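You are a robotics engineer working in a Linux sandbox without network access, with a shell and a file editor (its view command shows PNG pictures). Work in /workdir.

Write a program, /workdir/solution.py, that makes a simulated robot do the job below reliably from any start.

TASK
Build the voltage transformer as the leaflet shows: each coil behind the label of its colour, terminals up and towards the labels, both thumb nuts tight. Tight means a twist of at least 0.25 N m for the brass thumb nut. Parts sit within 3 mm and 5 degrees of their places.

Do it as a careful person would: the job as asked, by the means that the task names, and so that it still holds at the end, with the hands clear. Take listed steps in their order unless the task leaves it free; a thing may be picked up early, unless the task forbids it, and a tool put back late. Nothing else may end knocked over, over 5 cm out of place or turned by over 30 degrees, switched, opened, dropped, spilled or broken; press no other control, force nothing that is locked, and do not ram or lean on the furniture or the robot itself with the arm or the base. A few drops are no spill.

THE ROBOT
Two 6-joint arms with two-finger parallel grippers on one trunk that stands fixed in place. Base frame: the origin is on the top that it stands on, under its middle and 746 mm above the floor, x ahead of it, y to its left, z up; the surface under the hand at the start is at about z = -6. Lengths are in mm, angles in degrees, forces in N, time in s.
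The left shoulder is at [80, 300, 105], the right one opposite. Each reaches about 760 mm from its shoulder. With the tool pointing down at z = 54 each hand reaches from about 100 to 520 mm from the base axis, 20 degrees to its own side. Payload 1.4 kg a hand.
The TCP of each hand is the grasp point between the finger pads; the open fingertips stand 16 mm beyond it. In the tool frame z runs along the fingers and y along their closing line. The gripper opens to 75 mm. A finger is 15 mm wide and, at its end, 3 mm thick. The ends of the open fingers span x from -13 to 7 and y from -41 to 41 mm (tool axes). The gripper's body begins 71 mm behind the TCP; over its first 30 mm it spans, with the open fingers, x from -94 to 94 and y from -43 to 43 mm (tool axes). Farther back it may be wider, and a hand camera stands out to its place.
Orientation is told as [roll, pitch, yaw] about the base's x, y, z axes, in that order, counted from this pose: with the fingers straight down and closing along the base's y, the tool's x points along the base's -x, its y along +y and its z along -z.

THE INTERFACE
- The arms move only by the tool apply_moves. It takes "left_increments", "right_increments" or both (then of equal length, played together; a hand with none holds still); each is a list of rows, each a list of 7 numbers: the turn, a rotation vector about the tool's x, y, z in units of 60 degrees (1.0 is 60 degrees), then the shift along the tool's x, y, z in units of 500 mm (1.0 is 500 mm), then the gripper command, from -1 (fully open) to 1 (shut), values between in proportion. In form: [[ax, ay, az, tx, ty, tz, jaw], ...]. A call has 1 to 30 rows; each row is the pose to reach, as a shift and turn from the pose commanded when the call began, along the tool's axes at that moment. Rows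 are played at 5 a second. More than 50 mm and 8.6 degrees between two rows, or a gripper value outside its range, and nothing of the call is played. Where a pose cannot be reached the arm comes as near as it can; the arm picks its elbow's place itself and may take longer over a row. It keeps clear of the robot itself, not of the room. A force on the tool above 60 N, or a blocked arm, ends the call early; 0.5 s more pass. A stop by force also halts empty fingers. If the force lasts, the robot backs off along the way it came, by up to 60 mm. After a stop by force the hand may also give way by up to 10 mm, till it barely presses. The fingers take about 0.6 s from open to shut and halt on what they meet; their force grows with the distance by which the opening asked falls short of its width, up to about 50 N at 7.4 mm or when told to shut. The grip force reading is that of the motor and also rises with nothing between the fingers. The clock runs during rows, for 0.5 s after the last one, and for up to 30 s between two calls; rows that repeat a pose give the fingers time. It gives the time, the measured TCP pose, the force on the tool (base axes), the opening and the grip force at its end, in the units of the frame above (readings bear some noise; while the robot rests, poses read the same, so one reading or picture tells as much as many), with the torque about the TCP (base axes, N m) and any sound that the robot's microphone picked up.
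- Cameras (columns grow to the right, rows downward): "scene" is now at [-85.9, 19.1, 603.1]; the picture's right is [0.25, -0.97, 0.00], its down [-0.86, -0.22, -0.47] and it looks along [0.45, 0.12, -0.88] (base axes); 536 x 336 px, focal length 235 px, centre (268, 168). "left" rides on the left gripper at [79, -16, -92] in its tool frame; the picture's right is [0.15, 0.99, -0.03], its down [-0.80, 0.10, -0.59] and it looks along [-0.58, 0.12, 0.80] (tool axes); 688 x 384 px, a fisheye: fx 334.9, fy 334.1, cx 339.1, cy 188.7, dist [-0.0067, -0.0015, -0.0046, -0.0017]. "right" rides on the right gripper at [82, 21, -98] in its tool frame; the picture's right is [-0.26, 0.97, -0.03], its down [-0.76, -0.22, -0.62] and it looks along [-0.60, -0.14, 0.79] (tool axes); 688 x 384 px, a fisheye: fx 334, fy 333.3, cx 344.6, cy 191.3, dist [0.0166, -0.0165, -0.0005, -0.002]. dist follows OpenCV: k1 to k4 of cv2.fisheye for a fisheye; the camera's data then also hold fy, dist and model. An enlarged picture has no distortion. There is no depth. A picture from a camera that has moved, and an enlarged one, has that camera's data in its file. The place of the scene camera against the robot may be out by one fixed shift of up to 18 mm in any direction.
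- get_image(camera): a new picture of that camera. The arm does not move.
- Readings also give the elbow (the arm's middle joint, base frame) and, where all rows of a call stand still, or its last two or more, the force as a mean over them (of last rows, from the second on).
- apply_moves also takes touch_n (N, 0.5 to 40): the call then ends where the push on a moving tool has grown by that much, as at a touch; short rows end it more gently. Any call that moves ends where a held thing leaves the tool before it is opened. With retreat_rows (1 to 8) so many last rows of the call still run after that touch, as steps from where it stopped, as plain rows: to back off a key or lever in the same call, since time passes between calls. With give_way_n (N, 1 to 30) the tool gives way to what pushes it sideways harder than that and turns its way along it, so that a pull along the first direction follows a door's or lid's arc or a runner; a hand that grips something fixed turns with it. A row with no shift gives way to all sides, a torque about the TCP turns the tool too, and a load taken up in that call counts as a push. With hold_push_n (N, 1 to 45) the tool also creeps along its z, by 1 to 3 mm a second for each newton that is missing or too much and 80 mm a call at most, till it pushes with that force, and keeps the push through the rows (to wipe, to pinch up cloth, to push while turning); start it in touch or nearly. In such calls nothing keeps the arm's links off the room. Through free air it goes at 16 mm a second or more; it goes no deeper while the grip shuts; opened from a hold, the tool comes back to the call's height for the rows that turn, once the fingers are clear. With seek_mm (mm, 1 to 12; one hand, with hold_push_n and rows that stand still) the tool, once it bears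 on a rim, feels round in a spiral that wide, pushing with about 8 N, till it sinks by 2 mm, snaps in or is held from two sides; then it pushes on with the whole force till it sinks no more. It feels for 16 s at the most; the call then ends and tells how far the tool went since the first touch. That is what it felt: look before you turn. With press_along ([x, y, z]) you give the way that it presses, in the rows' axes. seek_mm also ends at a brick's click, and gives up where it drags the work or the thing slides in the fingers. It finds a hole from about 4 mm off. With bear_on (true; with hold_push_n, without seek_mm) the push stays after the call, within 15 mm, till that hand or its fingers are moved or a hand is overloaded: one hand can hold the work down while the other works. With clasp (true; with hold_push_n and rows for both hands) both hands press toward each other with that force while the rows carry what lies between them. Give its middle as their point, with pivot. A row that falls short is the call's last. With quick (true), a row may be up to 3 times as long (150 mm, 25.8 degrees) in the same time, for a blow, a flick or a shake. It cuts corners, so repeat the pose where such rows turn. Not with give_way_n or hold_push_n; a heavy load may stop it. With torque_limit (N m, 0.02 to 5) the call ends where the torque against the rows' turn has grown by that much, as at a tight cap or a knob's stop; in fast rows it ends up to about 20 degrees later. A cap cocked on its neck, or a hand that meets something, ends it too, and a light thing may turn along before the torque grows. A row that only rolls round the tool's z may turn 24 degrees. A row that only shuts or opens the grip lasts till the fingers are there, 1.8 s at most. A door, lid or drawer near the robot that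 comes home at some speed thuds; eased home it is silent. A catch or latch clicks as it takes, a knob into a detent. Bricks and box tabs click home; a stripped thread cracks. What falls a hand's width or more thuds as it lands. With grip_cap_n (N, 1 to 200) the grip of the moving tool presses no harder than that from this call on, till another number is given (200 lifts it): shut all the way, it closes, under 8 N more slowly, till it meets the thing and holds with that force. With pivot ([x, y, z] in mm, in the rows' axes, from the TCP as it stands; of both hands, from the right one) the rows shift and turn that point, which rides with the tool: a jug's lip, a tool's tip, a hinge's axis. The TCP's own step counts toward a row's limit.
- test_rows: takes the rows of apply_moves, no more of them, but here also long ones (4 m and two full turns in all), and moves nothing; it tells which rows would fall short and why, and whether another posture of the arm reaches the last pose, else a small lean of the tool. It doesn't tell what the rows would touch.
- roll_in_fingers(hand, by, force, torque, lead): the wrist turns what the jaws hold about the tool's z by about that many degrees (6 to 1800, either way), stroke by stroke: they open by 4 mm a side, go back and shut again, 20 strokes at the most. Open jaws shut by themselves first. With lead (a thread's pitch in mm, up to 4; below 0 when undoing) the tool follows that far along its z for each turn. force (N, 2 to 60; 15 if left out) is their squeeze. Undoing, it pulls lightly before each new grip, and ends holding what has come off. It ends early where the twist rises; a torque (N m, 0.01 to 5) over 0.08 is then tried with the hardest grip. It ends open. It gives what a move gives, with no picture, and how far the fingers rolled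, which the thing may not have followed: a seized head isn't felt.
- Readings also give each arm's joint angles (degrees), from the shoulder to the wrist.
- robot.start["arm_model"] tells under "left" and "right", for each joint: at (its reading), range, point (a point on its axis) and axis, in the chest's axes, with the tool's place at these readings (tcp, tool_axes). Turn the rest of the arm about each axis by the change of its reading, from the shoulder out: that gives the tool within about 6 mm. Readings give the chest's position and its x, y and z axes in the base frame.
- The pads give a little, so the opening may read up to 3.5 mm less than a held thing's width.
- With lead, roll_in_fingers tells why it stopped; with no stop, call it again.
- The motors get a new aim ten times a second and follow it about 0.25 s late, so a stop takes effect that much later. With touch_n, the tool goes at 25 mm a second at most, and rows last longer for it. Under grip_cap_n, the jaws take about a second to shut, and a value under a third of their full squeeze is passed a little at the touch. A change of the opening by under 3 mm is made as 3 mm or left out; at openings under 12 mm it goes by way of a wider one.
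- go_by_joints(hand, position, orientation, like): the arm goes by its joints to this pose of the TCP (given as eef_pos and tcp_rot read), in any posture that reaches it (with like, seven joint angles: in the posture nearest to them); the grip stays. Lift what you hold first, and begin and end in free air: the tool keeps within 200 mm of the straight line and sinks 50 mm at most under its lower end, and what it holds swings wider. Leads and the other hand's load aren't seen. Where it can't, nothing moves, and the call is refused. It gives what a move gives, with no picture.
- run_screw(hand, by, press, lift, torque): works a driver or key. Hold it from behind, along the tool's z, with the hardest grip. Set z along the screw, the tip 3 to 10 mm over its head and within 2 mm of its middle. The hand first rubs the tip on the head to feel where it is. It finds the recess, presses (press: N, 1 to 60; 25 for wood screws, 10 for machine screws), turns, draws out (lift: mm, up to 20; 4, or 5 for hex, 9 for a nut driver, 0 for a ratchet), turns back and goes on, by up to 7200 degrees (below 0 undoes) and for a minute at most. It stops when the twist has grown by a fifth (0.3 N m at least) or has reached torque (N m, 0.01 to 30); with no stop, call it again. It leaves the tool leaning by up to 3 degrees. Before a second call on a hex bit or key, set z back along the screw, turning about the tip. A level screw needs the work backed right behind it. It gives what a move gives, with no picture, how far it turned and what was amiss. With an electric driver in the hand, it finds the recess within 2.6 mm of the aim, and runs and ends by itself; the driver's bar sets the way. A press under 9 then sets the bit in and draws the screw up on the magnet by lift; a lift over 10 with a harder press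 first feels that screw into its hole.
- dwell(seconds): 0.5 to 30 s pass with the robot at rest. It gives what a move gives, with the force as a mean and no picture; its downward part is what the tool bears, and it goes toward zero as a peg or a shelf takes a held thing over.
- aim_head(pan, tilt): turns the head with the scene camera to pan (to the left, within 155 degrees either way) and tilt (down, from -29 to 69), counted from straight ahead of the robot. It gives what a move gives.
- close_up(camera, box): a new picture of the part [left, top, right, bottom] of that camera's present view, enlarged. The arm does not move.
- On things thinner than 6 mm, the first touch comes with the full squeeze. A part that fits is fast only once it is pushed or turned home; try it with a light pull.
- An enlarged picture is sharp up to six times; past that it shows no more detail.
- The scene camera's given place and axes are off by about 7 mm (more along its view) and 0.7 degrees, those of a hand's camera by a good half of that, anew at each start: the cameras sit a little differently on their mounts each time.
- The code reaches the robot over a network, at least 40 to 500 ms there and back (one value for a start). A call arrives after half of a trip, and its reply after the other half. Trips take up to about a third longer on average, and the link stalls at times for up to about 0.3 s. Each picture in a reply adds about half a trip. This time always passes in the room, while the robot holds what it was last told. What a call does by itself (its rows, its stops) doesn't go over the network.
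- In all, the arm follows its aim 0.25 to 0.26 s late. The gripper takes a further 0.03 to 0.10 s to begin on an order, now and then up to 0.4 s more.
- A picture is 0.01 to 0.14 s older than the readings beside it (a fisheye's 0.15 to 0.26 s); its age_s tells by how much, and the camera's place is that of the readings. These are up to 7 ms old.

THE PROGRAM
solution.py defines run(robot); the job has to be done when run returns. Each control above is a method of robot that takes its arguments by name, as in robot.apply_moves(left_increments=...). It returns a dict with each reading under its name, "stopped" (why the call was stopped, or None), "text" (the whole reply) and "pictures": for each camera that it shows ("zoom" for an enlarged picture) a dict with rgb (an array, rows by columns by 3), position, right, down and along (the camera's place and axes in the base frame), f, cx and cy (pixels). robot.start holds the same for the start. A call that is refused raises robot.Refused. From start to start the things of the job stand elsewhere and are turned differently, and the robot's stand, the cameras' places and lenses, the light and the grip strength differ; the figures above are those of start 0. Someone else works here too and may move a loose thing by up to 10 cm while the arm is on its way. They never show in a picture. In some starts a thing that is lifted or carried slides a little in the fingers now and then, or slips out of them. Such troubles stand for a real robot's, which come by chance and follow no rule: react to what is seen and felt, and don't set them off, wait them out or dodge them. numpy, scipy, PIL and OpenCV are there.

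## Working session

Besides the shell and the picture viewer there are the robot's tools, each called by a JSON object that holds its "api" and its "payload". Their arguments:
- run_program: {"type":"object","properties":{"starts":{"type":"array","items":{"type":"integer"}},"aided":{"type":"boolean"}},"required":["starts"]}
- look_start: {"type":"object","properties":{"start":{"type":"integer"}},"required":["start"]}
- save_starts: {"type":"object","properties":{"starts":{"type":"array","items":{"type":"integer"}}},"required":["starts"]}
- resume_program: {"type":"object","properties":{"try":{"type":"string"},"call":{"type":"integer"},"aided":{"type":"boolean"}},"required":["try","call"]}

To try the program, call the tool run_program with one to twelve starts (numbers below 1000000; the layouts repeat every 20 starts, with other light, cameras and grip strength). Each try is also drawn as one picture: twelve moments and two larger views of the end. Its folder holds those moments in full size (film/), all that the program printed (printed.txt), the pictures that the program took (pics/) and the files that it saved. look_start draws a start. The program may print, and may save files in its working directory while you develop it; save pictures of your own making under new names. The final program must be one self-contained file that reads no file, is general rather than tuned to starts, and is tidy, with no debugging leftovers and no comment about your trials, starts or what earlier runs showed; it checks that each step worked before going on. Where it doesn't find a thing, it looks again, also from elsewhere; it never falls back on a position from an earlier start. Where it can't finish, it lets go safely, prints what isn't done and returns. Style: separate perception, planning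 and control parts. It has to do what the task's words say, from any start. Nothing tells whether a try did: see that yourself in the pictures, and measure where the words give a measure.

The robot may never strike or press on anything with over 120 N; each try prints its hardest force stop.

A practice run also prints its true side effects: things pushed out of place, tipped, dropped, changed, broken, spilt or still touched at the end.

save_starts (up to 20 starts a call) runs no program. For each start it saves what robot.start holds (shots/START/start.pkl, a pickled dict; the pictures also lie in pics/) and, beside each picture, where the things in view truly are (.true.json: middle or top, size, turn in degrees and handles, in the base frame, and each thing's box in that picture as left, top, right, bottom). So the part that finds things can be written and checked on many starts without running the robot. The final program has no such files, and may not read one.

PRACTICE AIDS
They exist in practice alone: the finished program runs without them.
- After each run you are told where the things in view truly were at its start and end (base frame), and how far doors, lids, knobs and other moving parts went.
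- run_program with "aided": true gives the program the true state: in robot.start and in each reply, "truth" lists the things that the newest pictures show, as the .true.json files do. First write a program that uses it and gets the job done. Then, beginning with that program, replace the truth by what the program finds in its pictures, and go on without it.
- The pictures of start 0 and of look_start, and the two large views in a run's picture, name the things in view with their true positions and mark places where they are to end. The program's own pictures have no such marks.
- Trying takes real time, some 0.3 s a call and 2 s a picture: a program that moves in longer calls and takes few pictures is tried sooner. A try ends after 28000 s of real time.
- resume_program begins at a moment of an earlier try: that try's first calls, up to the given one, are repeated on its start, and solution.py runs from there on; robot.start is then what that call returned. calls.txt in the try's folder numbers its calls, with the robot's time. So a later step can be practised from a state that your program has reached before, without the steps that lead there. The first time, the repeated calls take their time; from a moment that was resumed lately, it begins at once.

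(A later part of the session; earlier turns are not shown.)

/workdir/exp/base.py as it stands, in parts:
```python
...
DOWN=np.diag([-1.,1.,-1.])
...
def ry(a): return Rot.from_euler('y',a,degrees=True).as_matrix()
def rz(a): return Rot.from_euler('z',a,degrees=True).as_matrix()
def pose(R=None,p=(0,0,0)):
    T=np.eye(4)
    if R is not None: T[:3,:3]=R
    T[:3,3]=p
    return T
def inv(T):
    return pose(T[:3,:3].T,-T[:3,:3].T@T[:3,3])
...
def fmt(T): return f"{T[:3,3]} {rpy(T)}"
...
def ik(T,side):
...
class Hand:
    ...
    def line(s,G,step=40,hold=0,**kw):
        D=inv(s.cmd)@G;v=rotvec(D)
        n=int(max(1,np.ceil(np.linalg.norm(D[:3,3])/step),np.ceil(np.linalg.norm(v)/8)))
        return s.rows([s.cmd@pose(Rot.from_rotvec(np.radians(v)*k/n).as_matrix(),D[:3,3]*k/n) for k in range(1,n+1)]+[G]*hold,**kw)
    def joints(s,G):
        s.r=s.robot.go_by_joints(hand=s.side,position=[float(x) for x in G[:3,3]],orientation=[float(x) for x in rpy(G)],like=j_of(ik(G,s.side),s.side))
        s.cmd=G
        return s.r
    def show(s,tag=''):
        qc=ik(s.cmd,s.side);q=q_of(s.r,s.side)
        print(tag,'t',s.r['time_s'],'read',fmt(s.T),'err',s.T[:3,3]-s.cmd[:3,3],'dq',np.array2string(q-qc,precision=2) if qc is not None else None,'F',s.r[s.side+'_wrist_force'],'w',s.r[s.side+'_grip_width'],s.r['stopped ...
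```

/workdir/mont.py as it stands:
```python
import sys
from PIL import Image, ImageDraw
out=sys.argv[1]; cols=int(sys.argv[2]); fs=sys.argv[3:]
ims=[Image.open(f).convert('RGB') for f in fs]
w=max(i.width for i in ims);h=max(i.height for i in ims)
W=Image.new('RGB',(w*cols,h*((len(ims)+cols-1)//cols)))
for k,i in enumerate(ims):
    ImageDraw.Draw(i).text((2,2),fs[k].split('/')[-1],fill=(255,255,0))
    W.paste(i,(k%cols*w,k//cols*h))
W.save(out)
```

```bash
cd /workdir; grep -v -e '^right_' -e '^chest' runs/004_start11/printed.txt | head -62 | cut -c1-170; ls runs/004_start11 runs/004_start11/pics; python3 mont.py /tmp/m.png 2 $(ls runs/004_start11/pics/*left.png | tail -6)
```

```text
[399.4 296.8 132.7] [-0.5 -0.4  0.5] [399.6 296.8 132.6] [-0.5 -0.4  0.5] [ -0.2  24.9 -17.7  -7.6  -0.5   0.7] [ -0.2  24.9 -17.7  -7.6  -0.5   0.7]
joints t 1.2 read [325.  232.3 189.4] [ -0.4 -18.6 -28.4] err [-5.   2.3 -0.6] dq [ 0.14  0.14 -0.16  1.37  0.43  1.23] F [3.5, -1.0, 2.8] w 75.0 
time_s: 1.2
left_eef_pos: [325.0, 232.3, 189.4]
left_tcp_rot: [-0.4, -18.6, -28.4]
left_wrist_force: [3.5, -1.0, 2.8]
left_moment: [0.04, 0.09, 0.04]
left_grip_width: 75.0
left_finger_force: 0.1
left_joint angles: [13.5, -5.2, 0.0, 94.4, 72.9, 84.9, -14.2]
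left_elbow: [56.0, 301.2, 368.0]
head pan, tilt: [-0.1, 59.3] 0.5876119136810303
down t 2.2 read [327.6 231.7 180.1] [ -0.1 -19.2 -29.3] err [-2.4  1.7  0.1] dq [ 0.14  0.15 -0.25  0.85  0.33  0.53] F [4.4, -0.9, 3.2] w 75.0 
time_s: 2.2
left_eef_pos: [327.6, 231.7, 180.1]
left_tcp_rot: [-0.1, -19.2, -29.3]
left_wrist_force: [4.4, -0.9, 3.2]
left_moment: [0.05, 0.05, 0.07]
left_grip_width: 75.0
left_finger_force: 0.2
left_joint angles: [13.5, -5.7, 0.0, 97.1, 70.1, 84.8, -14.9]
left_elbow: [53.8, 301.0, 368.0]
left joints allow a turn about the tool's z of: [100.0, -140.0]
head pan, tilt: [-0.1, 59.3] dict_keys([]) 0.43993687629699707
0 1 t 3.1 read [329.1 231.5 179.3] [  0.  -19.5 -29.3] err [-1.9  1.5 -0.7] dq [ 0.08 -0.06  0.14  0.37  0.35  0.57] F [-2.9, -0.3, -2.0] w 75.0 
0 1 t 4.1 read [329.5 231.7 179.7] [  0.  -19.5 -29.3] err [-2.5  1.7 -0.3] dq [ 0.03 -0.27  0.22  0.39  0.36  0.52] F [-5.5, 0.3, -4.6] w 75.0 
0 1 t 5.1 read [330.8 231.3 179.1] [  0.  -19.5 -29.3] err [-2.2  1.3 -0.9] dq [-0.02 -0.18  0.21  0.3   0.38  0.57] F [-5.7, -0.4, -3.7] w 75.0 
0 1 t 6.1 read [331.6 231.6 179.8] [  0.1 -19.6 -29.3] err [-2.4  1.6 -0.2] dq [ 0.03 -0.29  0.3   0.32  0.4   0.52] F [-4.9, 0.1, -3.4] w 75.0 
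0 1 t 7.0 read [332.  231.1 179.3] [  0.  -19.5 -29.4] err [-3.   1.1 -0.7] dq [-0.02 -0.4   0.49  0.23  0.41  0.56] F [-4.3, 0.8, -3.6] w 75.0 
0 1 t 8.0 read [333.7 231.5 179.6] [  0.  -19.6 -29.3] err [-2.3  1.5 -0.4] dq [ 0.04 -0.21  0.29  0.34  0.33  0.51] F [-4.2, 0.4, -4.2] w 75.0 
0 1 t 9.0 read [334.1 231.  178.8] [  0.  -19.5 -29.4] err [-2.9  1.  -1.2] dq [-0.11 -0.32  0.48  0.26  0.34  0.56] F [-5.0, 0.1, -4.3] w 75.0 
0 1 t 10.0 read [334.8 231.2 179.2] [  0.  -19.5 -29.3] err [-3.2  1.2 -0.8] dq [-0.06 -0.43  0.47  0.27  0.36  0.6 ] F [-5.9, 0.6, -3.9] w 75.0 
0 -1 t 11.0 read [335.3 230.9 179.5] [  0.  -19.6 -29.4] err [-1.7  0.9 -0.5] dq [-0.01 -0.12  0.18  0.26  0.34  0.56] F [1.2, -1.0, -1.0] w 75.0 
0 -1 t 12.0 read [335.3 230.9 179.5] [  0.  -19.6 -29.4] err [-0.7  0.9 -0.5] dq [ 0.04  0.09 -0.01  0.24  0.33  0.51] F [1.2, -0.4, 0.0] w 75.0 
0 -1 t 13.0 read [335.  230.9 180. ] [  0.1 -19.7 -29.4] err [0.  0.9 0. ] dq [ 0.08  0.2  -0.21  0.23  0.31  0.46] F [4.2, -1.9, 3.2] w 75.0 
0 -1 t 14.0 read [333.6 230.3 179.7] [  0.1 -19.7 -29.6] err [-0.4  0.3 -0.3] dq [-0.07  0.21 -0.2   0.22  0.3   0.42] F [5.0, -1.9, 4.2] w 75.0 
0 -1 t 14.9 read [332.1 230.6 179.4] [  0.1 -19.6 -29.6] err [-0.9  0.6 -0.6] dq [-0.02  0.02  0.01  0.2   0.28  0.37] F [5.4, -0.1, 4.8] w 75.0 
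0 -1 t 15.9 read [332.1 231.  180. ] [  0.1 -19.7 -29.6] err [0.1 1.  0. ] dq [ 0.03  0.13 -0.18  0.19  0.26  0.32] F [5.0, -1.0, 1.9] w 75.0 
0 -1 t 16.9 read [330.5 231.2 179.5] [  0.1 -19.7 -29.6] err [-0.5  1.2 -0.5] dq [0.08 0.04 0.04 0.17 0.25 0.27] F [5.5, -1.2, 2.8] w 75.0 
0 -1 t 17.9 read [330.1 230.9 180.4] [  0.1 -19.9 -29.6] err [0.1 0.9 0.4] dq [ 0.14  0.05 -0.15  0.15  0.23  0.23] F [3.8, -1.2, 2.2] w 75.0 
1 1 t 18.9 read [330.3 232.1 179.9] [  0.1 -19.8 -29.4] err [ 0.3  1.1 -0.1] dq [ 0.12  0.09 -0.19  0.13  0.3   0.43] F [4.3, -1.3, 2.3] w 75.0 
1 1 t 19.9 read [330.4 233.  180.2] [  0.1 -19.8 -29.4] err [0.4 1.  0.2] dq [ 0.11  0.14 -0.12  0.1   0.37  0.53] F [4.1, -1.7, 3.4] w 75.0 
1 1 t 20.8 read [329.3 233.7 179.7] [  0.1 -19.8 -29.3] err [-0.7  0.7 -0.3] dq [ 0.   -0.02  0.14  0.07  0.34  0.63] F [4.6, -2.6, 3.5] w 75.0 
1 1 t 21.8 read [329.6 234.6 179.7] [  0.1 -19.8 -29.4] err [-0.4  0.6 -0.3] dq [-0.01  0.02  0.    0.05  0.41  0.63] F [3.4, -0.9, 0.5] w 75.0 
1 1 t 22.8 read [329.6 235.7 179.3] [  0.1 -19.7 -29.4] err [-0.4  0.7 -0.7] dq [-0.02  0.06  0.17  0.02  0.38  0.63] F [4.1, -2.1, 2.8] w 75.0 
1 1 t 23.8 read [329.7 236.6 179.5] [  0.1 -19.8 -29.3] err [-0.3  0.6 -0.5] dq [ 0.06  0.    0.04 -0.01  0.35  0.63] F [2.1, -2.9, 1.3] w 75.0 
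1 1 t 24.8 read [330.2 237.8 179.4] [  0.1 -19.8 -29.4] err [ 0.2  0.8 -0.6] dq [ 0.05  0.14  0.   -0.04  0.32  0.54] F [1.8, -1.8, -0.1] w 75.0 
1 1 t 25.8 read [330.4 238.8 179.5] [  0.1 -19.9 -29.4] err [ 0.4  0.8 -0.5] dq [ 0.04  0.08 -0.03 -0.06  0.29  0.54] F [2.9, -1.5, 1.5] w 75.0 
1 -1 t 26.7 read [330.3 238.8 179.8] [  0.1 -19.9 -29.4] err [ 0.3  1.8 -0.2] dq [ 0.25  0.04  0.   -0.04  0.22  0.34] F [0.4, -1.6, 1.8] w 75.0 
1 -1 t 27.7 read [330.  237.3 179.9] [  0.1 -19.9 -29.7] err [-0.   1.3 -0.1] dq [ 0.16  0.    0.04 -0.01  0.15  0.13] F [1.1, 1.0, 0.4] w 75.0 
1 -1 t 28.6 read [329.9 236.1 179.8] [  0.1 -19.9 -29.9] err [-0.1  1.1 -0.2] dq [ 0.18 -0.04  0.07  0.02  0.08 -0.07] F [0.8, -0.9, 1.1] w 75.0 
1 -1 t 29.6 read [329.6 235.4 179.8] [  0.1 -19.9 -30.1] err [-0.4  1.4 -0.2] dq [ 0.19 -0.18  0.1   0.05  0.01 -0.27] F [1.1, 0.4, 1.3] w 75.0 
1 -1 t 30.6 read [329.2 234.5 179.7] [  0.1 -19.9 -30.2] err [-0.8  1.5 -0.3] dq [ 0.2  -0.22  0.24  0.07  0.04 -0.37] F [0.8, 0.7, 1.1] w 75.0 
1 -1 t 31.6 read [329.1 233.5 179.7] [  0.1 -19.9 -30.4] err [-0.9  1.5 -0.3] dq [ 0.21 -0.16  0.18  0.1  -0.03 -0.57] F [-2.6, 2.2, -1.6] w 75.0 
1 -1 t 32.5 read [328.8 231.9 179.6] [  0.  -19.9 -30.4] err [-1.2  0.9 -0.4] dq [ 0.12 -0.21  0.21  0.13 -0.1  -0.47] F [-2.2, 1.9, -1.8] w 75.0 
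1 -1 t 33.5 read [328.4 230.6 179.5] [ -0.1 -19.9 -30.4] err [-1.6  0.6 -0.5] dq [ 0.04 -0.25  0.25  0.15 -0.17 -0.47] F [-2.7, 1.3, -0.4] w 75.0 
2 1 t 34.5 read [329.3 230.1 180.2] [ -0.1 -20.  -30.4] err [-0.7  0.1 -0.8] dq [ 0.04 -0.2   0.32 -0.07 -0.17 -0.37] F [-3.5, 1.6, -4.1] w 75.0 
2 1 t 35.5 read [329.7 230.7 181.1] [  0.  -20.1 -30.3] err [-0.3  0.7 -0.9] dq [ 0.14 -0.25  0.4  -0.3  -0.17 -0.47] F [-4.1, 1.4, -4.7] w 75.0 
2 1 t 36.4 read [330.3 229.8 182.1] [  0.  -20.3 -30.4] err [ 0.3 -0.2 -0.9] dq [ 0.04 -0.3   0.48 -0.53 -0.17 -0.37] F [-4.0, 1.8, -4.0] w 75.0 
2 1 t 37.4 read [331.1 229.6 183.5] [  0.1 -20.5 -30.5] err [ 1.1 -0.4 -0.5] dq [ 0.04 -0.24  0.45 -0.66 -0.17 -0.37] F [-4.1, 2.2, -4.7] w 75.0 
2 1 t 38.4 read [330.6 230.3 184.4] [  0.1 -20.4 -30.4] err [ 0.6  0.3 -0.6] dq [ 0.14 -0.3   0.53 -0.59 -0.17 -0.37] F [-4.1, 0.8, -3.8] w 75.0 
2 1 t 39.4 read [330.6 230.  185.3] [  0.1 -20.5 -30.4] err [ 0.6  0.  -0.7] dq [ 0.14 -0.35  0.61 -0.71 -0.17 -0.37] F [-4.9, 0.7, -5.2] w 75.0 
runs/004_start11:
calls.txt
film
film.png
log.pkl
pics
printed.txt
solution.py

runs/004_start11/pics:
000_left.json
000_left.png
000_right.json
000_right.png
000_scene.json
000_scene.png
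060_left.json
060_left.png
063_left.json
063_left.png
065_left.json
065_left.png
067_left.json
067_left.png
070_left.json
070_left.png
```

View /tmp/m.png

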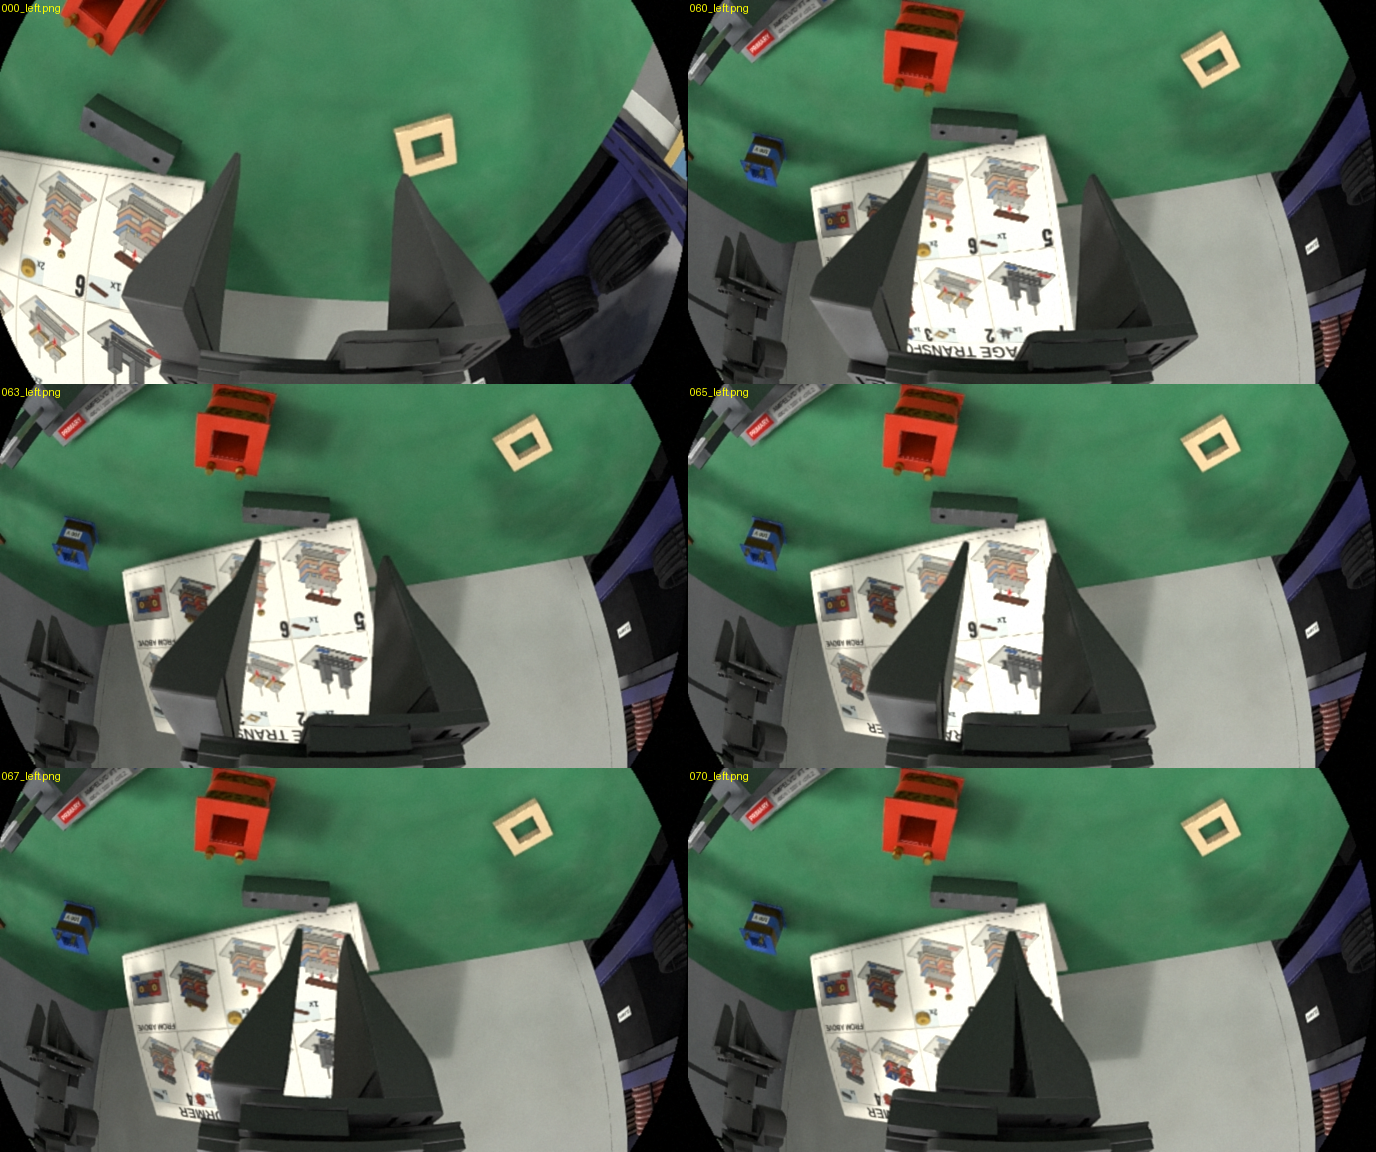

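```bash
cd /workdir; cat >> exp/base.py <<'E'
def campose(P):
    R=np.column_stack([P['right'],P['down'],P['along']]);u,_,vt=np.linalg.svd(R)
    return pose(u@vt,P['position'])
def project(P,X,T=None):
    T=campose(P) if T is None else T
    c=(np.atleast_2d(X)-T[:3,3])@T[:3,:3]
    if P.get('model')=='fisheye':
        r=np.hypot(c[:,0],c[:,1]);th=np.arctan2(r,c[:,2]);k=P['dist']
        td=th*(1+k[0]*th**2+k[1]*th**4+k[2]*th**6+k[3]*th**8);xy=c[:,:2]*(td/np.maximum(r,1e-9))[:,None]
    else: xy=c[:,:2]/c[:,2:]
    return xy*[P['f'],P.get('fy',P['f'])]+[P['cx'],P['cy']]
def corners(t):
    s=np.array(t['size'])/2
    return np.array([rz(t['yaw'])@(s*[a,b,c])+t['centre'] for a in(-1,1) for b in(-1,1) for c in(-1,1)])
LIM=np.array([[-148,148],[-88,118],[-74,85],[-178,-2],[-88,88],[-118,118]])
def ok(q,m=2): return q is not None and (q>LIM[:,0]+m).all() and (q<LIM[:,1]-m).all()
def zoom(robot,cam,P,X,m=12):
    uv=project(P,X);h,w=P['rgb'].shape[:2]
    b=[max(0,uv[:,0].min()-m),max(0,uv[:,1].min()-m),min(w,uv[:,0].max()+m),min(h,uv[:,1].max()+m)]
    z=robot.close_up(camera=cam,box=[int(x) for x in b])
    z['pictures']['zoom']['box']=[int(x) for x in b]
    return z['pictures']['zoom']
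E
cat > exp/e2.py <<'E'
def run(robot):
    log=[]
    th=robot.start['truth']
    H={s:Hand(robot,s) for s in ('left','right')}
    mount={s:inv(H[s].T)@campose(robot.start['pictures'][s]) for s in H}
    def look(side,t,dist,yaw,tilt):
        h=H[side]
        R=rz(yaw)@ry(-tilt)@DOWN
        C=pose(R)@mount[side]
        d=C[:3,:3]@[0,-0.3,0.954]
        G=pose(R,np.array(t['centre'])-d*dist-C[:3,3])
        q=ik(G,side)
        if not ok(q): print('skip',t['name'],yaw,tilt,q,fmt(G)); return
        h.joints(G); h.line(G,hold=2)
        P=robot.get_image(camera=side)['pictures'][side]
        Z=zoom(robot,side,P,corners(t),25)
        print(t['name'],fmt(G),Z['box'],Z['f'],Z['cx'],Z['cy'],np.round(Z['along']-P['along'],3).tolist())
        log.append(dict(name=t['name'],truth=t,side=side,r=h.r,P=P,Z=Z))
    core=th[0]
    S=robot.start['pictures']['scene']
    for t in th[:-1]: log.append(dict(name=t['name'],truth=t,side='scene',P=S,Z=zoom(robot,'scene',S,corners(t))))
    H['left'].line(pose(ry(-25)@DOWN,[380,290,230]))
    for yaw,tilt in ((-20,10),(-50,8),(-80,8),(-110,12),(-140,25),(-165,35),(-60,25)):
        look('left',core,310,yaw,tilt)
    H['left'].joints(pose(ry(-25)@DOWN,[380,290,230]))
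    for i in (1,2,5,7):
        for yaw,tilt in ((0,10),(-60,10),(40,10)):
            if i==2 and yaw>=0: continue
            look('left',th[i],220,yaw,tilt)
            H['left'].joints(pose(ry(-25)@DOWN,[380,290,230]))
    H['right'].line(pose(ry(-25)@DOWN,[380,-290,230]))
    for yaw,tilt in ((20,10),(60,8),(100,12),(130,25),(160,40)):
        look('right',core,310,yaw,tilt)
    H['right'].joints(pose(ry(-25)@DOWN,[380,-290,230]))
    for i in (4,6,8):
        for yaw,tilt in ((0,10),(-50,10),(60,10)):
            look('right',th[i],220,yaw,tilt)
    H['right'].joints(pose(ry(-25)@DOWN,[380,-290,230]))
    # the gripper as the scene camera sees it
    h=H['left'];h.jaw=0
    for roll in (0,90,-90):
        G=pose(rz(-70)@ry(-90)@rz(roll)@DOWN,[230,-20,330]); print(ik(G,'left'))
        try: h.joints(G); h.line(G,hold=3)
        except robot.Refused as e: print(e); continue
        S=robot.get_image(camera='scene')['pictures']['scene']
        log.append(dict(name='hand',side='scene',r=h.r,P=S,Z=zoom(robot,'scene',S,[(G@[0,0,z,1])[:3] for z in (20,-150)],30)))
    pickle.dump(log,open('log.pkl','wb'))
E
cat exp/base.py exp/e2.py > solution.py
```

```text
(no output)
```

{"api": "run_program", "payload": {"starts": [11], "aided": true}}

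```text
start 11: the program ran to its end; ended at 110 s after 116 calls; force stops 0; side effects: none; picture: runs/005_start11/film.png
truly, at the start (base frame, mm): transformer core middle [204.0, 51.0, 65.0], turned 87.0 degrees; pressboard collar middle [454.0, 409.0, -5.0], turned -152.0 degrees; red coil middle [336.0, 148.0, 21.0], turned 51.0 degrees; pressboard collar middle [153.0, -134.0, -5.0], turned -65.0 degrees; blue coil middle [371.0, -184.0, 21.0], turned -138.0 degrees; iron yoke middle [465.0, 133.0, 3.0], turned 60.0 degrees; clamp bar middle [229.0, -395.0, -5.0], turned 147.0 degrees; brass thumb nut middle [303.0, 284.0, -3.0], turned -5.0 degrees; brass thumb nut middle [371.0, -254.0, -3.0], turned -30.0 degrees; transformer leaflet middle [602.0, -15.0, 123.0], turned -94.0 degrees
truly, at the end (base frame, mm): transformer core middle [204.0, 51.0, 65.0], turned 87.0 degrees; pressboard collar middle [454.0, 409.0, -5.0], turned -152.0 degrees; red coil middle [336.0, 148.0, 21.0], turned 51.0 degrees; pressboard collar middle [153.0, -134.0, -5.0], turned -65.0 degrees; blue coil middle [371.0, -184.0, 21.0], turned -138.0 degrees; iron yoke middle [465.0, 133.0, 3.0], turned 60.0 degrees; clamp bar middle [229.0, -395.0, -5.0], turned 147.0 degrees; brass thumb nut middle [303.0, 284.0, -3.0], turned -5.0 degrees; brass thumb nut middle [371.0, -254.0, -3.0], turned -30.0 degrees; transformer leaflet middle [602.0, -15.0, 123.0], turned -94.0 degrees
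275.8 342.4 773.9 [0.0, 0.0, 0.0]
red coil [317.  159.9 129.9] [  0. -10. -60.] [252, 9, 407, 185] 1086.8 356.8 706.3 [0.0, 0.0, 0.0]
iron yoke [445.2 122.5 111.9] [  0. -10.   0.] [237, 1, 428, 174] 985.3 344.5 711.2 [0.0, 0.0, 0.0]
iron yoke [446.  144.9 111.9] [  0. -10. -60.] [227, 20, 433, 160] 933.9 353.7 674.3 [0.0, 0.0, 0.0]
iron yoke [456.6 112.3 111.9] [  0. -10.  40.] [270, 0, 387, 185] 1030.8 359.8 705.3 [0.0, 0.0, 0.0]
brass thumb nut [283.2 273.5 105.9] [  0. -10.   0.] [281, 43, 379, 142] 1984.5 362.1 989.3 [0.0, 0.0, 0.0]
brass thumb nut [284.  295.9 105.9] [  0. -10. -60.] [279, 43, 385, 148] 1880.2 348.4 938.2 [0.0, 0.0, 0.0]
brass thumb nut [294.6 263.3 105.9] [  0. -10.  40.] [279, 42, 384, 146] 1891.8 351.5 951.6 [0.0, 0.0, 0.0]
skip transformer core 20 10 [ 76.5  19.9 -37.8  12.4  -8.3 -56.1] [124.   17.3 240.9] [  0. -10.  20.]
skip transformer core 60 8 [ 68.4  15.9 -32.9   9.1  -1.2  -8.3] [167.5 -20.9 243.8] [ 0. -8. 60.]
skip transformer core 100 12 [ 58.8  13.4 -28.2   5.8   7.9  40.6] [224.4 -39.6 237.7] [  0. -12. 100.]
skip transformer core 130 25 [ 42.8  19.5 -29.6   8.8  25.   86.9] [290.4 -45.2 212.4] [  0. -25. 130.]
skip transformer core 160 40 None [358.7  -0.7 174. ] [  0. -40. 160.]
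blue coil [ 335.7 -193.2  123.2] [  0. -10.   0.] [243, 8, 418, 196] 974.7 329.5 685.7 [0.0, 0.0, 0.0]
blue coil [ 341.3 -162.9  123.2] [  0. -10. -50.] [245, 15, 402, 194] 1039.8 357.1 692.0 [0.0, 0.0, 0.0]
blue coil [ 361.3 -219.2  123.2] [ -0. -10.  60.] [260, 22, 408, 189] 1123.2 313.3 710.4 [0.0, 0.0, 0.0]
clamp bar [ 193.7 -404.2   97.2] [  0. -10.   0.] [259, 0, 406, 187] 967.9 322.0 713.4 [0.0, 0.0, 0.0]
clamp bar [ 199.3 -373.9   97.2] [  0. -10. -50.] [238, 2, 398, 186] 979.0 378.0 716.7 [0.0, 0.0, 0.0]
clamp bar [ 219.3 -430.2   97.2] [ -0. -10.  60.] [220, 47, 435, 159] 889.1 341.5 633.5 [-0.0, 0.0, 0.0]
brass thumb nut [ 335.7 -263.2   99.2] [  0. -10.   0.] [276, 55, 375, 152] 1992.1 353.2 964.6 [0.0, 0.0, 0.0]
brass thumb nut [ 341.3 -232.9   99.2] [  0. -10. -50.] [271, 50, 374, 152] 1878.0 372.4 948.8 [0.0, 0.0, 0.0]
brass thumb nut [ 361.3 -289.2   99.2] [ -0. -10.  60.] [280, 53, 375, 150] 1987.0 339.0 977.2 [0.0, 0.0, 0.0]
[-55.4 -32.8  35.8 -93.  -14.6  -0. ]
solution.py:132: UserWarning: Gimbal lock detected. Setting third angle to zero since it is not possible to uniquely determine all angles.
  try: h.joints(G); h.line(G,hold=3)
[ -43.9  -30.    44.6 -104.6  -26.1   90. ]
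[ -68.1  -35.5   47.  -101.5   -1.9  -90. ]
```

```bash
cd /workdir; head -9 runs/005_start11/printed.txt; Z=($(ls runs/005_start11/pics/*zoom.png)); echo ${#Z[@]}; python3 mont.py /tmp/m.png 3 ${Z[@]: -3} ${Z[9]} ${Z[12]} ${Z[14]} ${Z[17]} ${Z[21]} ${Z[24]}
```

```text
skip transformer core -20 10 [-70.8   4.1 -20.4   9.9   7.7  50.4] [133.6  54.2 249.6] [  0. -10. -20.]
skip transformer core -50 8 [-66.3   1.1 -17.6   8.8   2.2  16.1] [148.7  84.  251.8] [  0.  -8. -50.]
skip transformer core -80 8 [-61.4  -1.1 -15.4   8.9  -2.5 -18.5] [172.6 107.2 251.8] [ -0.  -8. -80.]
skip transformer core -110 12 [-50.9  -3.3 -12.3   9.4 -10.3 -58.5] [209.3 127.5 247.1] [   0.  -12. -110.]
skip transformer core -140 25 [ -30.4    8.5  -18.7   19.   -23.5 -111.5] [276.8 139.7 225.9] [   0.  -25. -140.]
skip transformer core -165 35 [ -28.2   39.4  -54.7   42.3  -23.1 -142.4] [332.8 107.4 203.9] [   0.  -35. -165.]
transformer core [129.3 138.1 225.9] [  0. -25. -60.] [197, 0, 495, 229] 594.1 306.9 528.8 [0.0, 0.0, 0.0]
pressboard collar [434.2 398.5 103.9] [  0. -10.   0.] [252, 24, 401, 163] 1324.1 373.7 787.3 [0.0, 0.0, 0.0]
pressboard collar [435.  420.9 103.9] [  0. -10. -60.] [258, 23, 406, 158] 1332.1 347.4 801.8 [0.0, 0.0, 0.0]
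32
```

View /tmp/m.png

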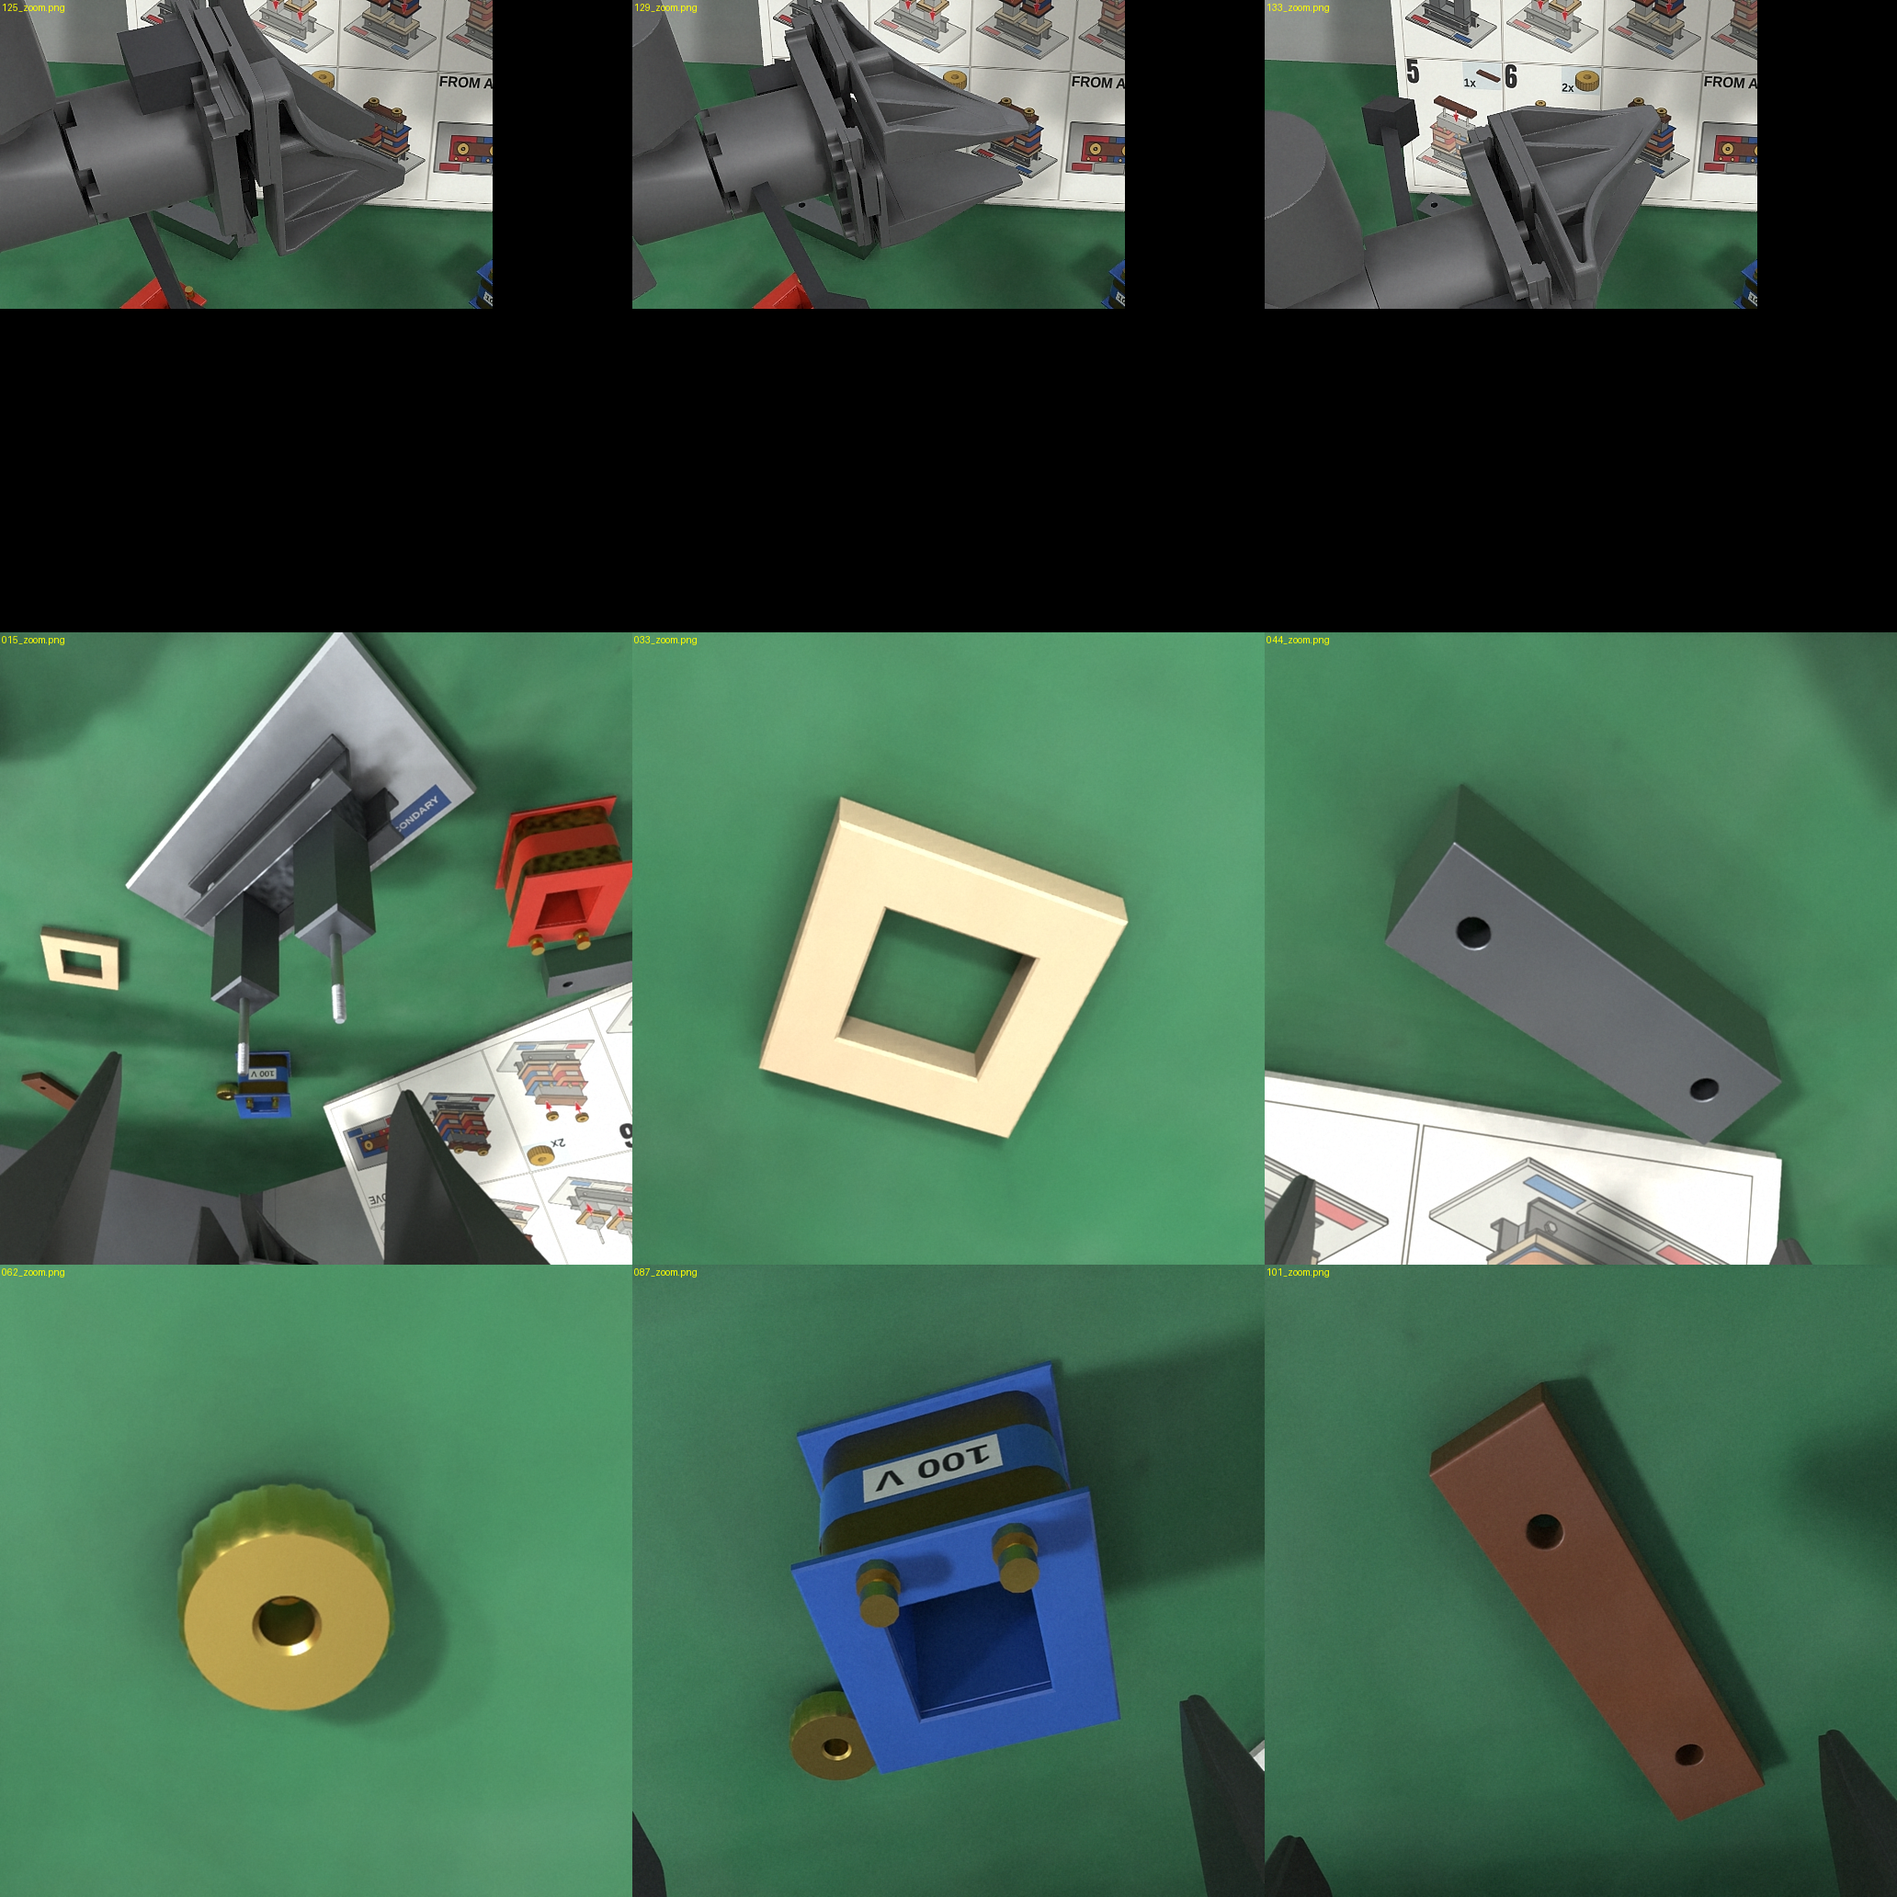

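```bash
cd /workdir; cat > exp/e3.py <<'E'
def run(robot):
    log=[]
    th=robot.start['truth']
    H={s:Hand(robot,s) for s in ('left','right')}
    mount={s:inv(H[s].T)@campose(robot.start['pictures'][s]) for s in H}
    def look(side,t,dist,yaw,tilt):
        h=H[side]
        R=rz(yaw)@ry(-tilt)@DOWN
        C=pose(R)@mount[side]
        d=C[:3,:3]@[0,-0.1,0.995]
        G=pose(R,np.array(t['centre'])-d*dist-C[:3,3])
        q=ik(G,side)
        if not ok(q): print('skip',t['name'],yaw,tilt,q,fmt(G)); return
        try: h.joints(G)
        except robot.Refused as e: print(e); return
        h.line(G,hold=2)
        P=robot.get_image(camera=side)['pictures'][side]
        Z=zoom(robot,side,P,corners(t),0)
        print(t['name'],fmt(G),Z['box'],Z['f'],Z['cx'],Z['cy'])
        log.append(dict(name=t['name'],truth=t,side=side,r=h.r,P=P,Z=Z))
    core=th[0]
    H['left'].line(pose(ry(-25)@DOWN,[380,290,230]))
    for yaw,tilt in ((-60,20),(-90,25),(-120,35),(-90,50),(-60,45)):
        look('left',core,320,yaw,tilt)
    H['left'].joints(pose(ry(-25)@DOWN,[380,290,230]))
    H['right'].line(pose(ry(-25)@DOWN,[380,-290,230]))
    for yaw,tilt in ((30,25),(60,20),(90,25),(120,40),(90,50),(60,45),(30,45)):
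        look('right',core,320,yaw,tilt)
    H['right'].joints(pose(ry(-25)@DOWN,[380,-290,230]))
    # the left gripper as the right camera sees it
    h=H['left'];h.jaw=0
    g=H['right']; g.joints(pose(rz(90)@ry(-55)@DOWN,[330,-30,230]))
    for R in (rz(0)@ry(-30),rz(-90)@ry(-30),rz(-45)@ry(-30),rz(-90)@ry(-85),rz(0)@ry(-70)@rz(90),rz(0)@ry(-70)@rz(-90)):
        G=pose(R@DOWN,[360,110,180]); print(ik(G,'left'))
        try: h.joints(G); h.line(G,hold=3)
        except robot.Refused as e: print(e); continue
        S=robot.get_image(camera='right')['pictures']['right']
        log.append(dict(name='hand',side='right',r=h.r,P=S,Z=zoom(robot,'right',S,[(G@[x,0,z,1])[:3] for x,z in ((0,20),(-90,-120),(100,-120))],10)))
    g.joints(pose(ry(-25)@DOWN,[380,-290,230]))
    # is the core loose?
    C=pose(rz(87),[204,51,-10])
    h.jaw=-1
    G=pose(rz(-93)@ry(-15)@DOWN,(C@[33,0,85,1])[:3])
    h.joints(pose(p=[0,0,100])@G); h.line(h.cmd,hold=3); h.show()
    h.line(G,touch_n=15); h.show()
    robot.get_image(camera='left')
    h.jaw=1; h.line(G,hold=5); h.show(); print(h.r['text'][-200:])
    h.line(pose(p=[0,0,25])@G,step=5,hold=3); h.show('lift')
    print(robot.get_image(camera='scene')['truth'][0]);robot.get_image(camera='left')
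    h.line(pose(p=[0,70,10])@G,step=5,hold=3); h.show('pull')
    print(robot.get_image(camera='scene')['truth'][0])
    h.line(pose(p=[0,70,0])@G,step=5,hold=3); h.show('down')
    h.jaw=-1;h.line(h.cmd,hold=3);h.line(pose(p=[0,70,100])@G)
    print(robot.get_image(camera='scene')['truth'][0])
    pickle.dump(log,open('log.pkl','wb'))
E
cat exp/base.py exp/e3.py > solution.py
```

```text
(no output)
```

{"api": "run_program", "payload": {"starts": [11], "aided": true}}

```text
start 11: the program ran to its end; ended at 88 s after 78 calls; force stops 0; side effects: none; picture: runs/006_start11/film.png
truly, at the start (base frame, mm): transformer core middle [204.0, 51.0, 65.0], turned 87.0 degrees; pressboard collar middle [454.0, 409.0, -5.0], turned -152.0 degrees; red coil middle [336.0, 148.0, 21.0], turned 51.0 degrees; pressboard collar middle [153.0, -134.0, -5.0], turned -65.0 degrees; blue coil middle [371.0, -184.0, 21.0], turned -138.0 degrees; iron yoke middle [465.0, 133.0, 3.0], turned 60.0 degrees; clamp bar middle [229.0, -395.0, -5.0], turned 147.0 degrees; brass thumb nut middle [303.0, 284.0, -3.0], turned -5.0 degrees; brass thumb nut middle [371.0, -254.0, -3.0], turned -30.0 degrees; transformer leaflet middle [602.0, -15.0, 123.0], turned -94.0 degrees
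truly, at the end (base frame, mm): transformer core middle [223.0, 81.0, 65.0], turned 96.0 degrees; pressboard collar middle [454.0, 409.0, -5.0], turned -152.0 degrees; red coil middle [336.0, 148.0, 21.0], turned 51.0 degrees; pressboard collar middle [153.0, -134.0, -5.0], turned -65.0 degrees; blue coil middle [371.0, -184.0, 21.0], turned -138.0 degrees; iron yoke middle [465.0, 133.0, 3.0], turned 60.0 degrees; clamp bar middle [229.0, -395.0, -5.0], turned 147.0 degrees; brass thumb nut middle [303.0, 284.0, -3.0], turned -5.0 degrees; brass thumb nut middle [371.0, -254.0, -3.0], turned -30.0 degrees; transformer leaflet middle [602.0, -15.0, 123.0], turned -94.0 degrees
7] [  0. -50. -90.]
it found no way there; nothing moved
transformer core [ 50.3 -27.2 165.5] [ -0. -25.  30.] [223, 60, 447, 253] 862.2 316.1 469.1
transformer core [114.7 -85.4 180.1] [  0. -20.  60.] [216, 33, 432, 264] 829.3 353.1 495.2
transformer core [ 194.9 -121.2  165.5] [  0. -25.  90.] [245, 38, 408, 263] 874.5 344.9 491.7
transformer core [ 292.3 -120.2  117.5] [  0. -40. 120.] [251, 44, 450, 251] 923.2 258.9 513.0
transformer core [ 194.9 -147.5   83.3] [  0. -50.  90.] [234, 51, 411, 270] 902.6 358.4 462.0
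transformer core [  98.  -114.3  100.5] [  0. -45.  60.] [202, 43, 413, 258] 887.6 411.4 497.9
it found no way there; nothing moved
[-36.7   4.1  -0.5 -28.4  17.4  32.8]
[-25.8  10.6  -9.1 -15.7 -26.8 -60.8]
[-30.5   1.4   2.9 -33.5  -7.2 -12.6]
[ -5.4  -2.6  34.8 -79.1 -82.7 -42.9]
[-45.4 -28.   57.2 -91.8  42.  109.2]
[-58.4  -9.4  43.2 -89.   53.2 -60.9]
 t 67.0 read [207.2  83.7 174.8] [  0.7 -15.1 -93.8] err [ 1.5 -0.3 -0.2] dq [-0.07 -0.26  0.34 -0.51  0.28 -0.68] F [-3.2, 2.6, -4.1] w 75.0 
 t 71.8 read [205.7  86.3  76.4] [  0.1 -14.6 -93.2] err [-0.   2.3  1.4] dq [ 0.13 -0.24 -0.13  0.74  0.28 -0.28] F [-1.1, -0.1, 1.9] w 75.0 
 t 74.6 read [216.2  83.5  76.6] [  3.  -14.9 -93.3] err [10.5 -0.5  1.6] dq [ 0.33 -0.24 -0.03 -1.46  2.28 -0.38] F [1.5, 3.0, 0.4] w 27.7 
0, 369.0]
left joints allow a turn about the tool's z of: [80.0, -170.0]
chest position: [0.0, -0.0, 105.0]
chest axes: [[1.0, 0.0, 0.0], [0.0, 1.0, 0.0], [0.0, 0.0, 1.0]]
head pan, tilt: [-0.1, 59.3]
lift t 77.0 read [204.2  89.7  94.9] [ -0.6 -13.4 -93.2] err [-1.5  5.7 -5.1] dq [ 0.13  0.45  0.69  0.62  0.38 -0.58] F [-1.4, 4.2, -16.0] w 27.1 
{'name': 'transformer core', 'centre': [206.0, 87.0, 78.0], 'size': [190.0, 110.0, 150.0], 'yaw': 86.0, 'tilt': 9, 'foot_top_z': [-11.0, 168.0]}
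pull t 81.6 read [225.5 113.3  94.8] [  4.8 -23.4 -93.7] err [ 19.8 -40.7   9.8] dq [-1.35  0.85 -1.45 -8.95 -2.5   2.96] F [-0.9, -0.9, -1.0] w 0.0 stopped in row 15 (left hand): the held thing left the tool; the commanded pose is now the measured one
{'name': 'transformer core', 'centre': [217.0, 97.0, 80.0], 'size': [190.0, 110.0, 150.0], 'yaw': 94.0, 'tilt': 10, 'foot_top_z': [-11.0, 171.0]}
down t 84.0 read [226.6 113.   90.5] [  5.3 -23.3 -93.7] err [ 20.9 -41.   15.5] dq [-1.55  0.64 -2.62 -7.96 -2.    3.36] F [1.1, -3.2, 24.0] w 0.0 
{'name': 'transformer core', 'centre': [223.0, 81.0, 65.0], 'size': [190.0, 110.0, 150.0], 'yaw': 96.0, 'tilt': 0, 'foot_top_z': [-10.0, 140.0]}
```

```bash
cd /workdir; Z=($(ls runs/006_start11/pics/*zoom.png)); echo ${#Z[@]}; python3 mont.py /tmp/m.png 2 ${Z[2]} ${Z[3]} ${Z[7]} ${Z[9]};  python3 mont.py /tmp/m2.png 3 ${Z[@]: -6}; python3 -c "
from PIL import Image
i=Image.open('/tmp/m2.png');i.resize((1500,1000)).save('/tmp/m2.png')"
```

```text
14
```

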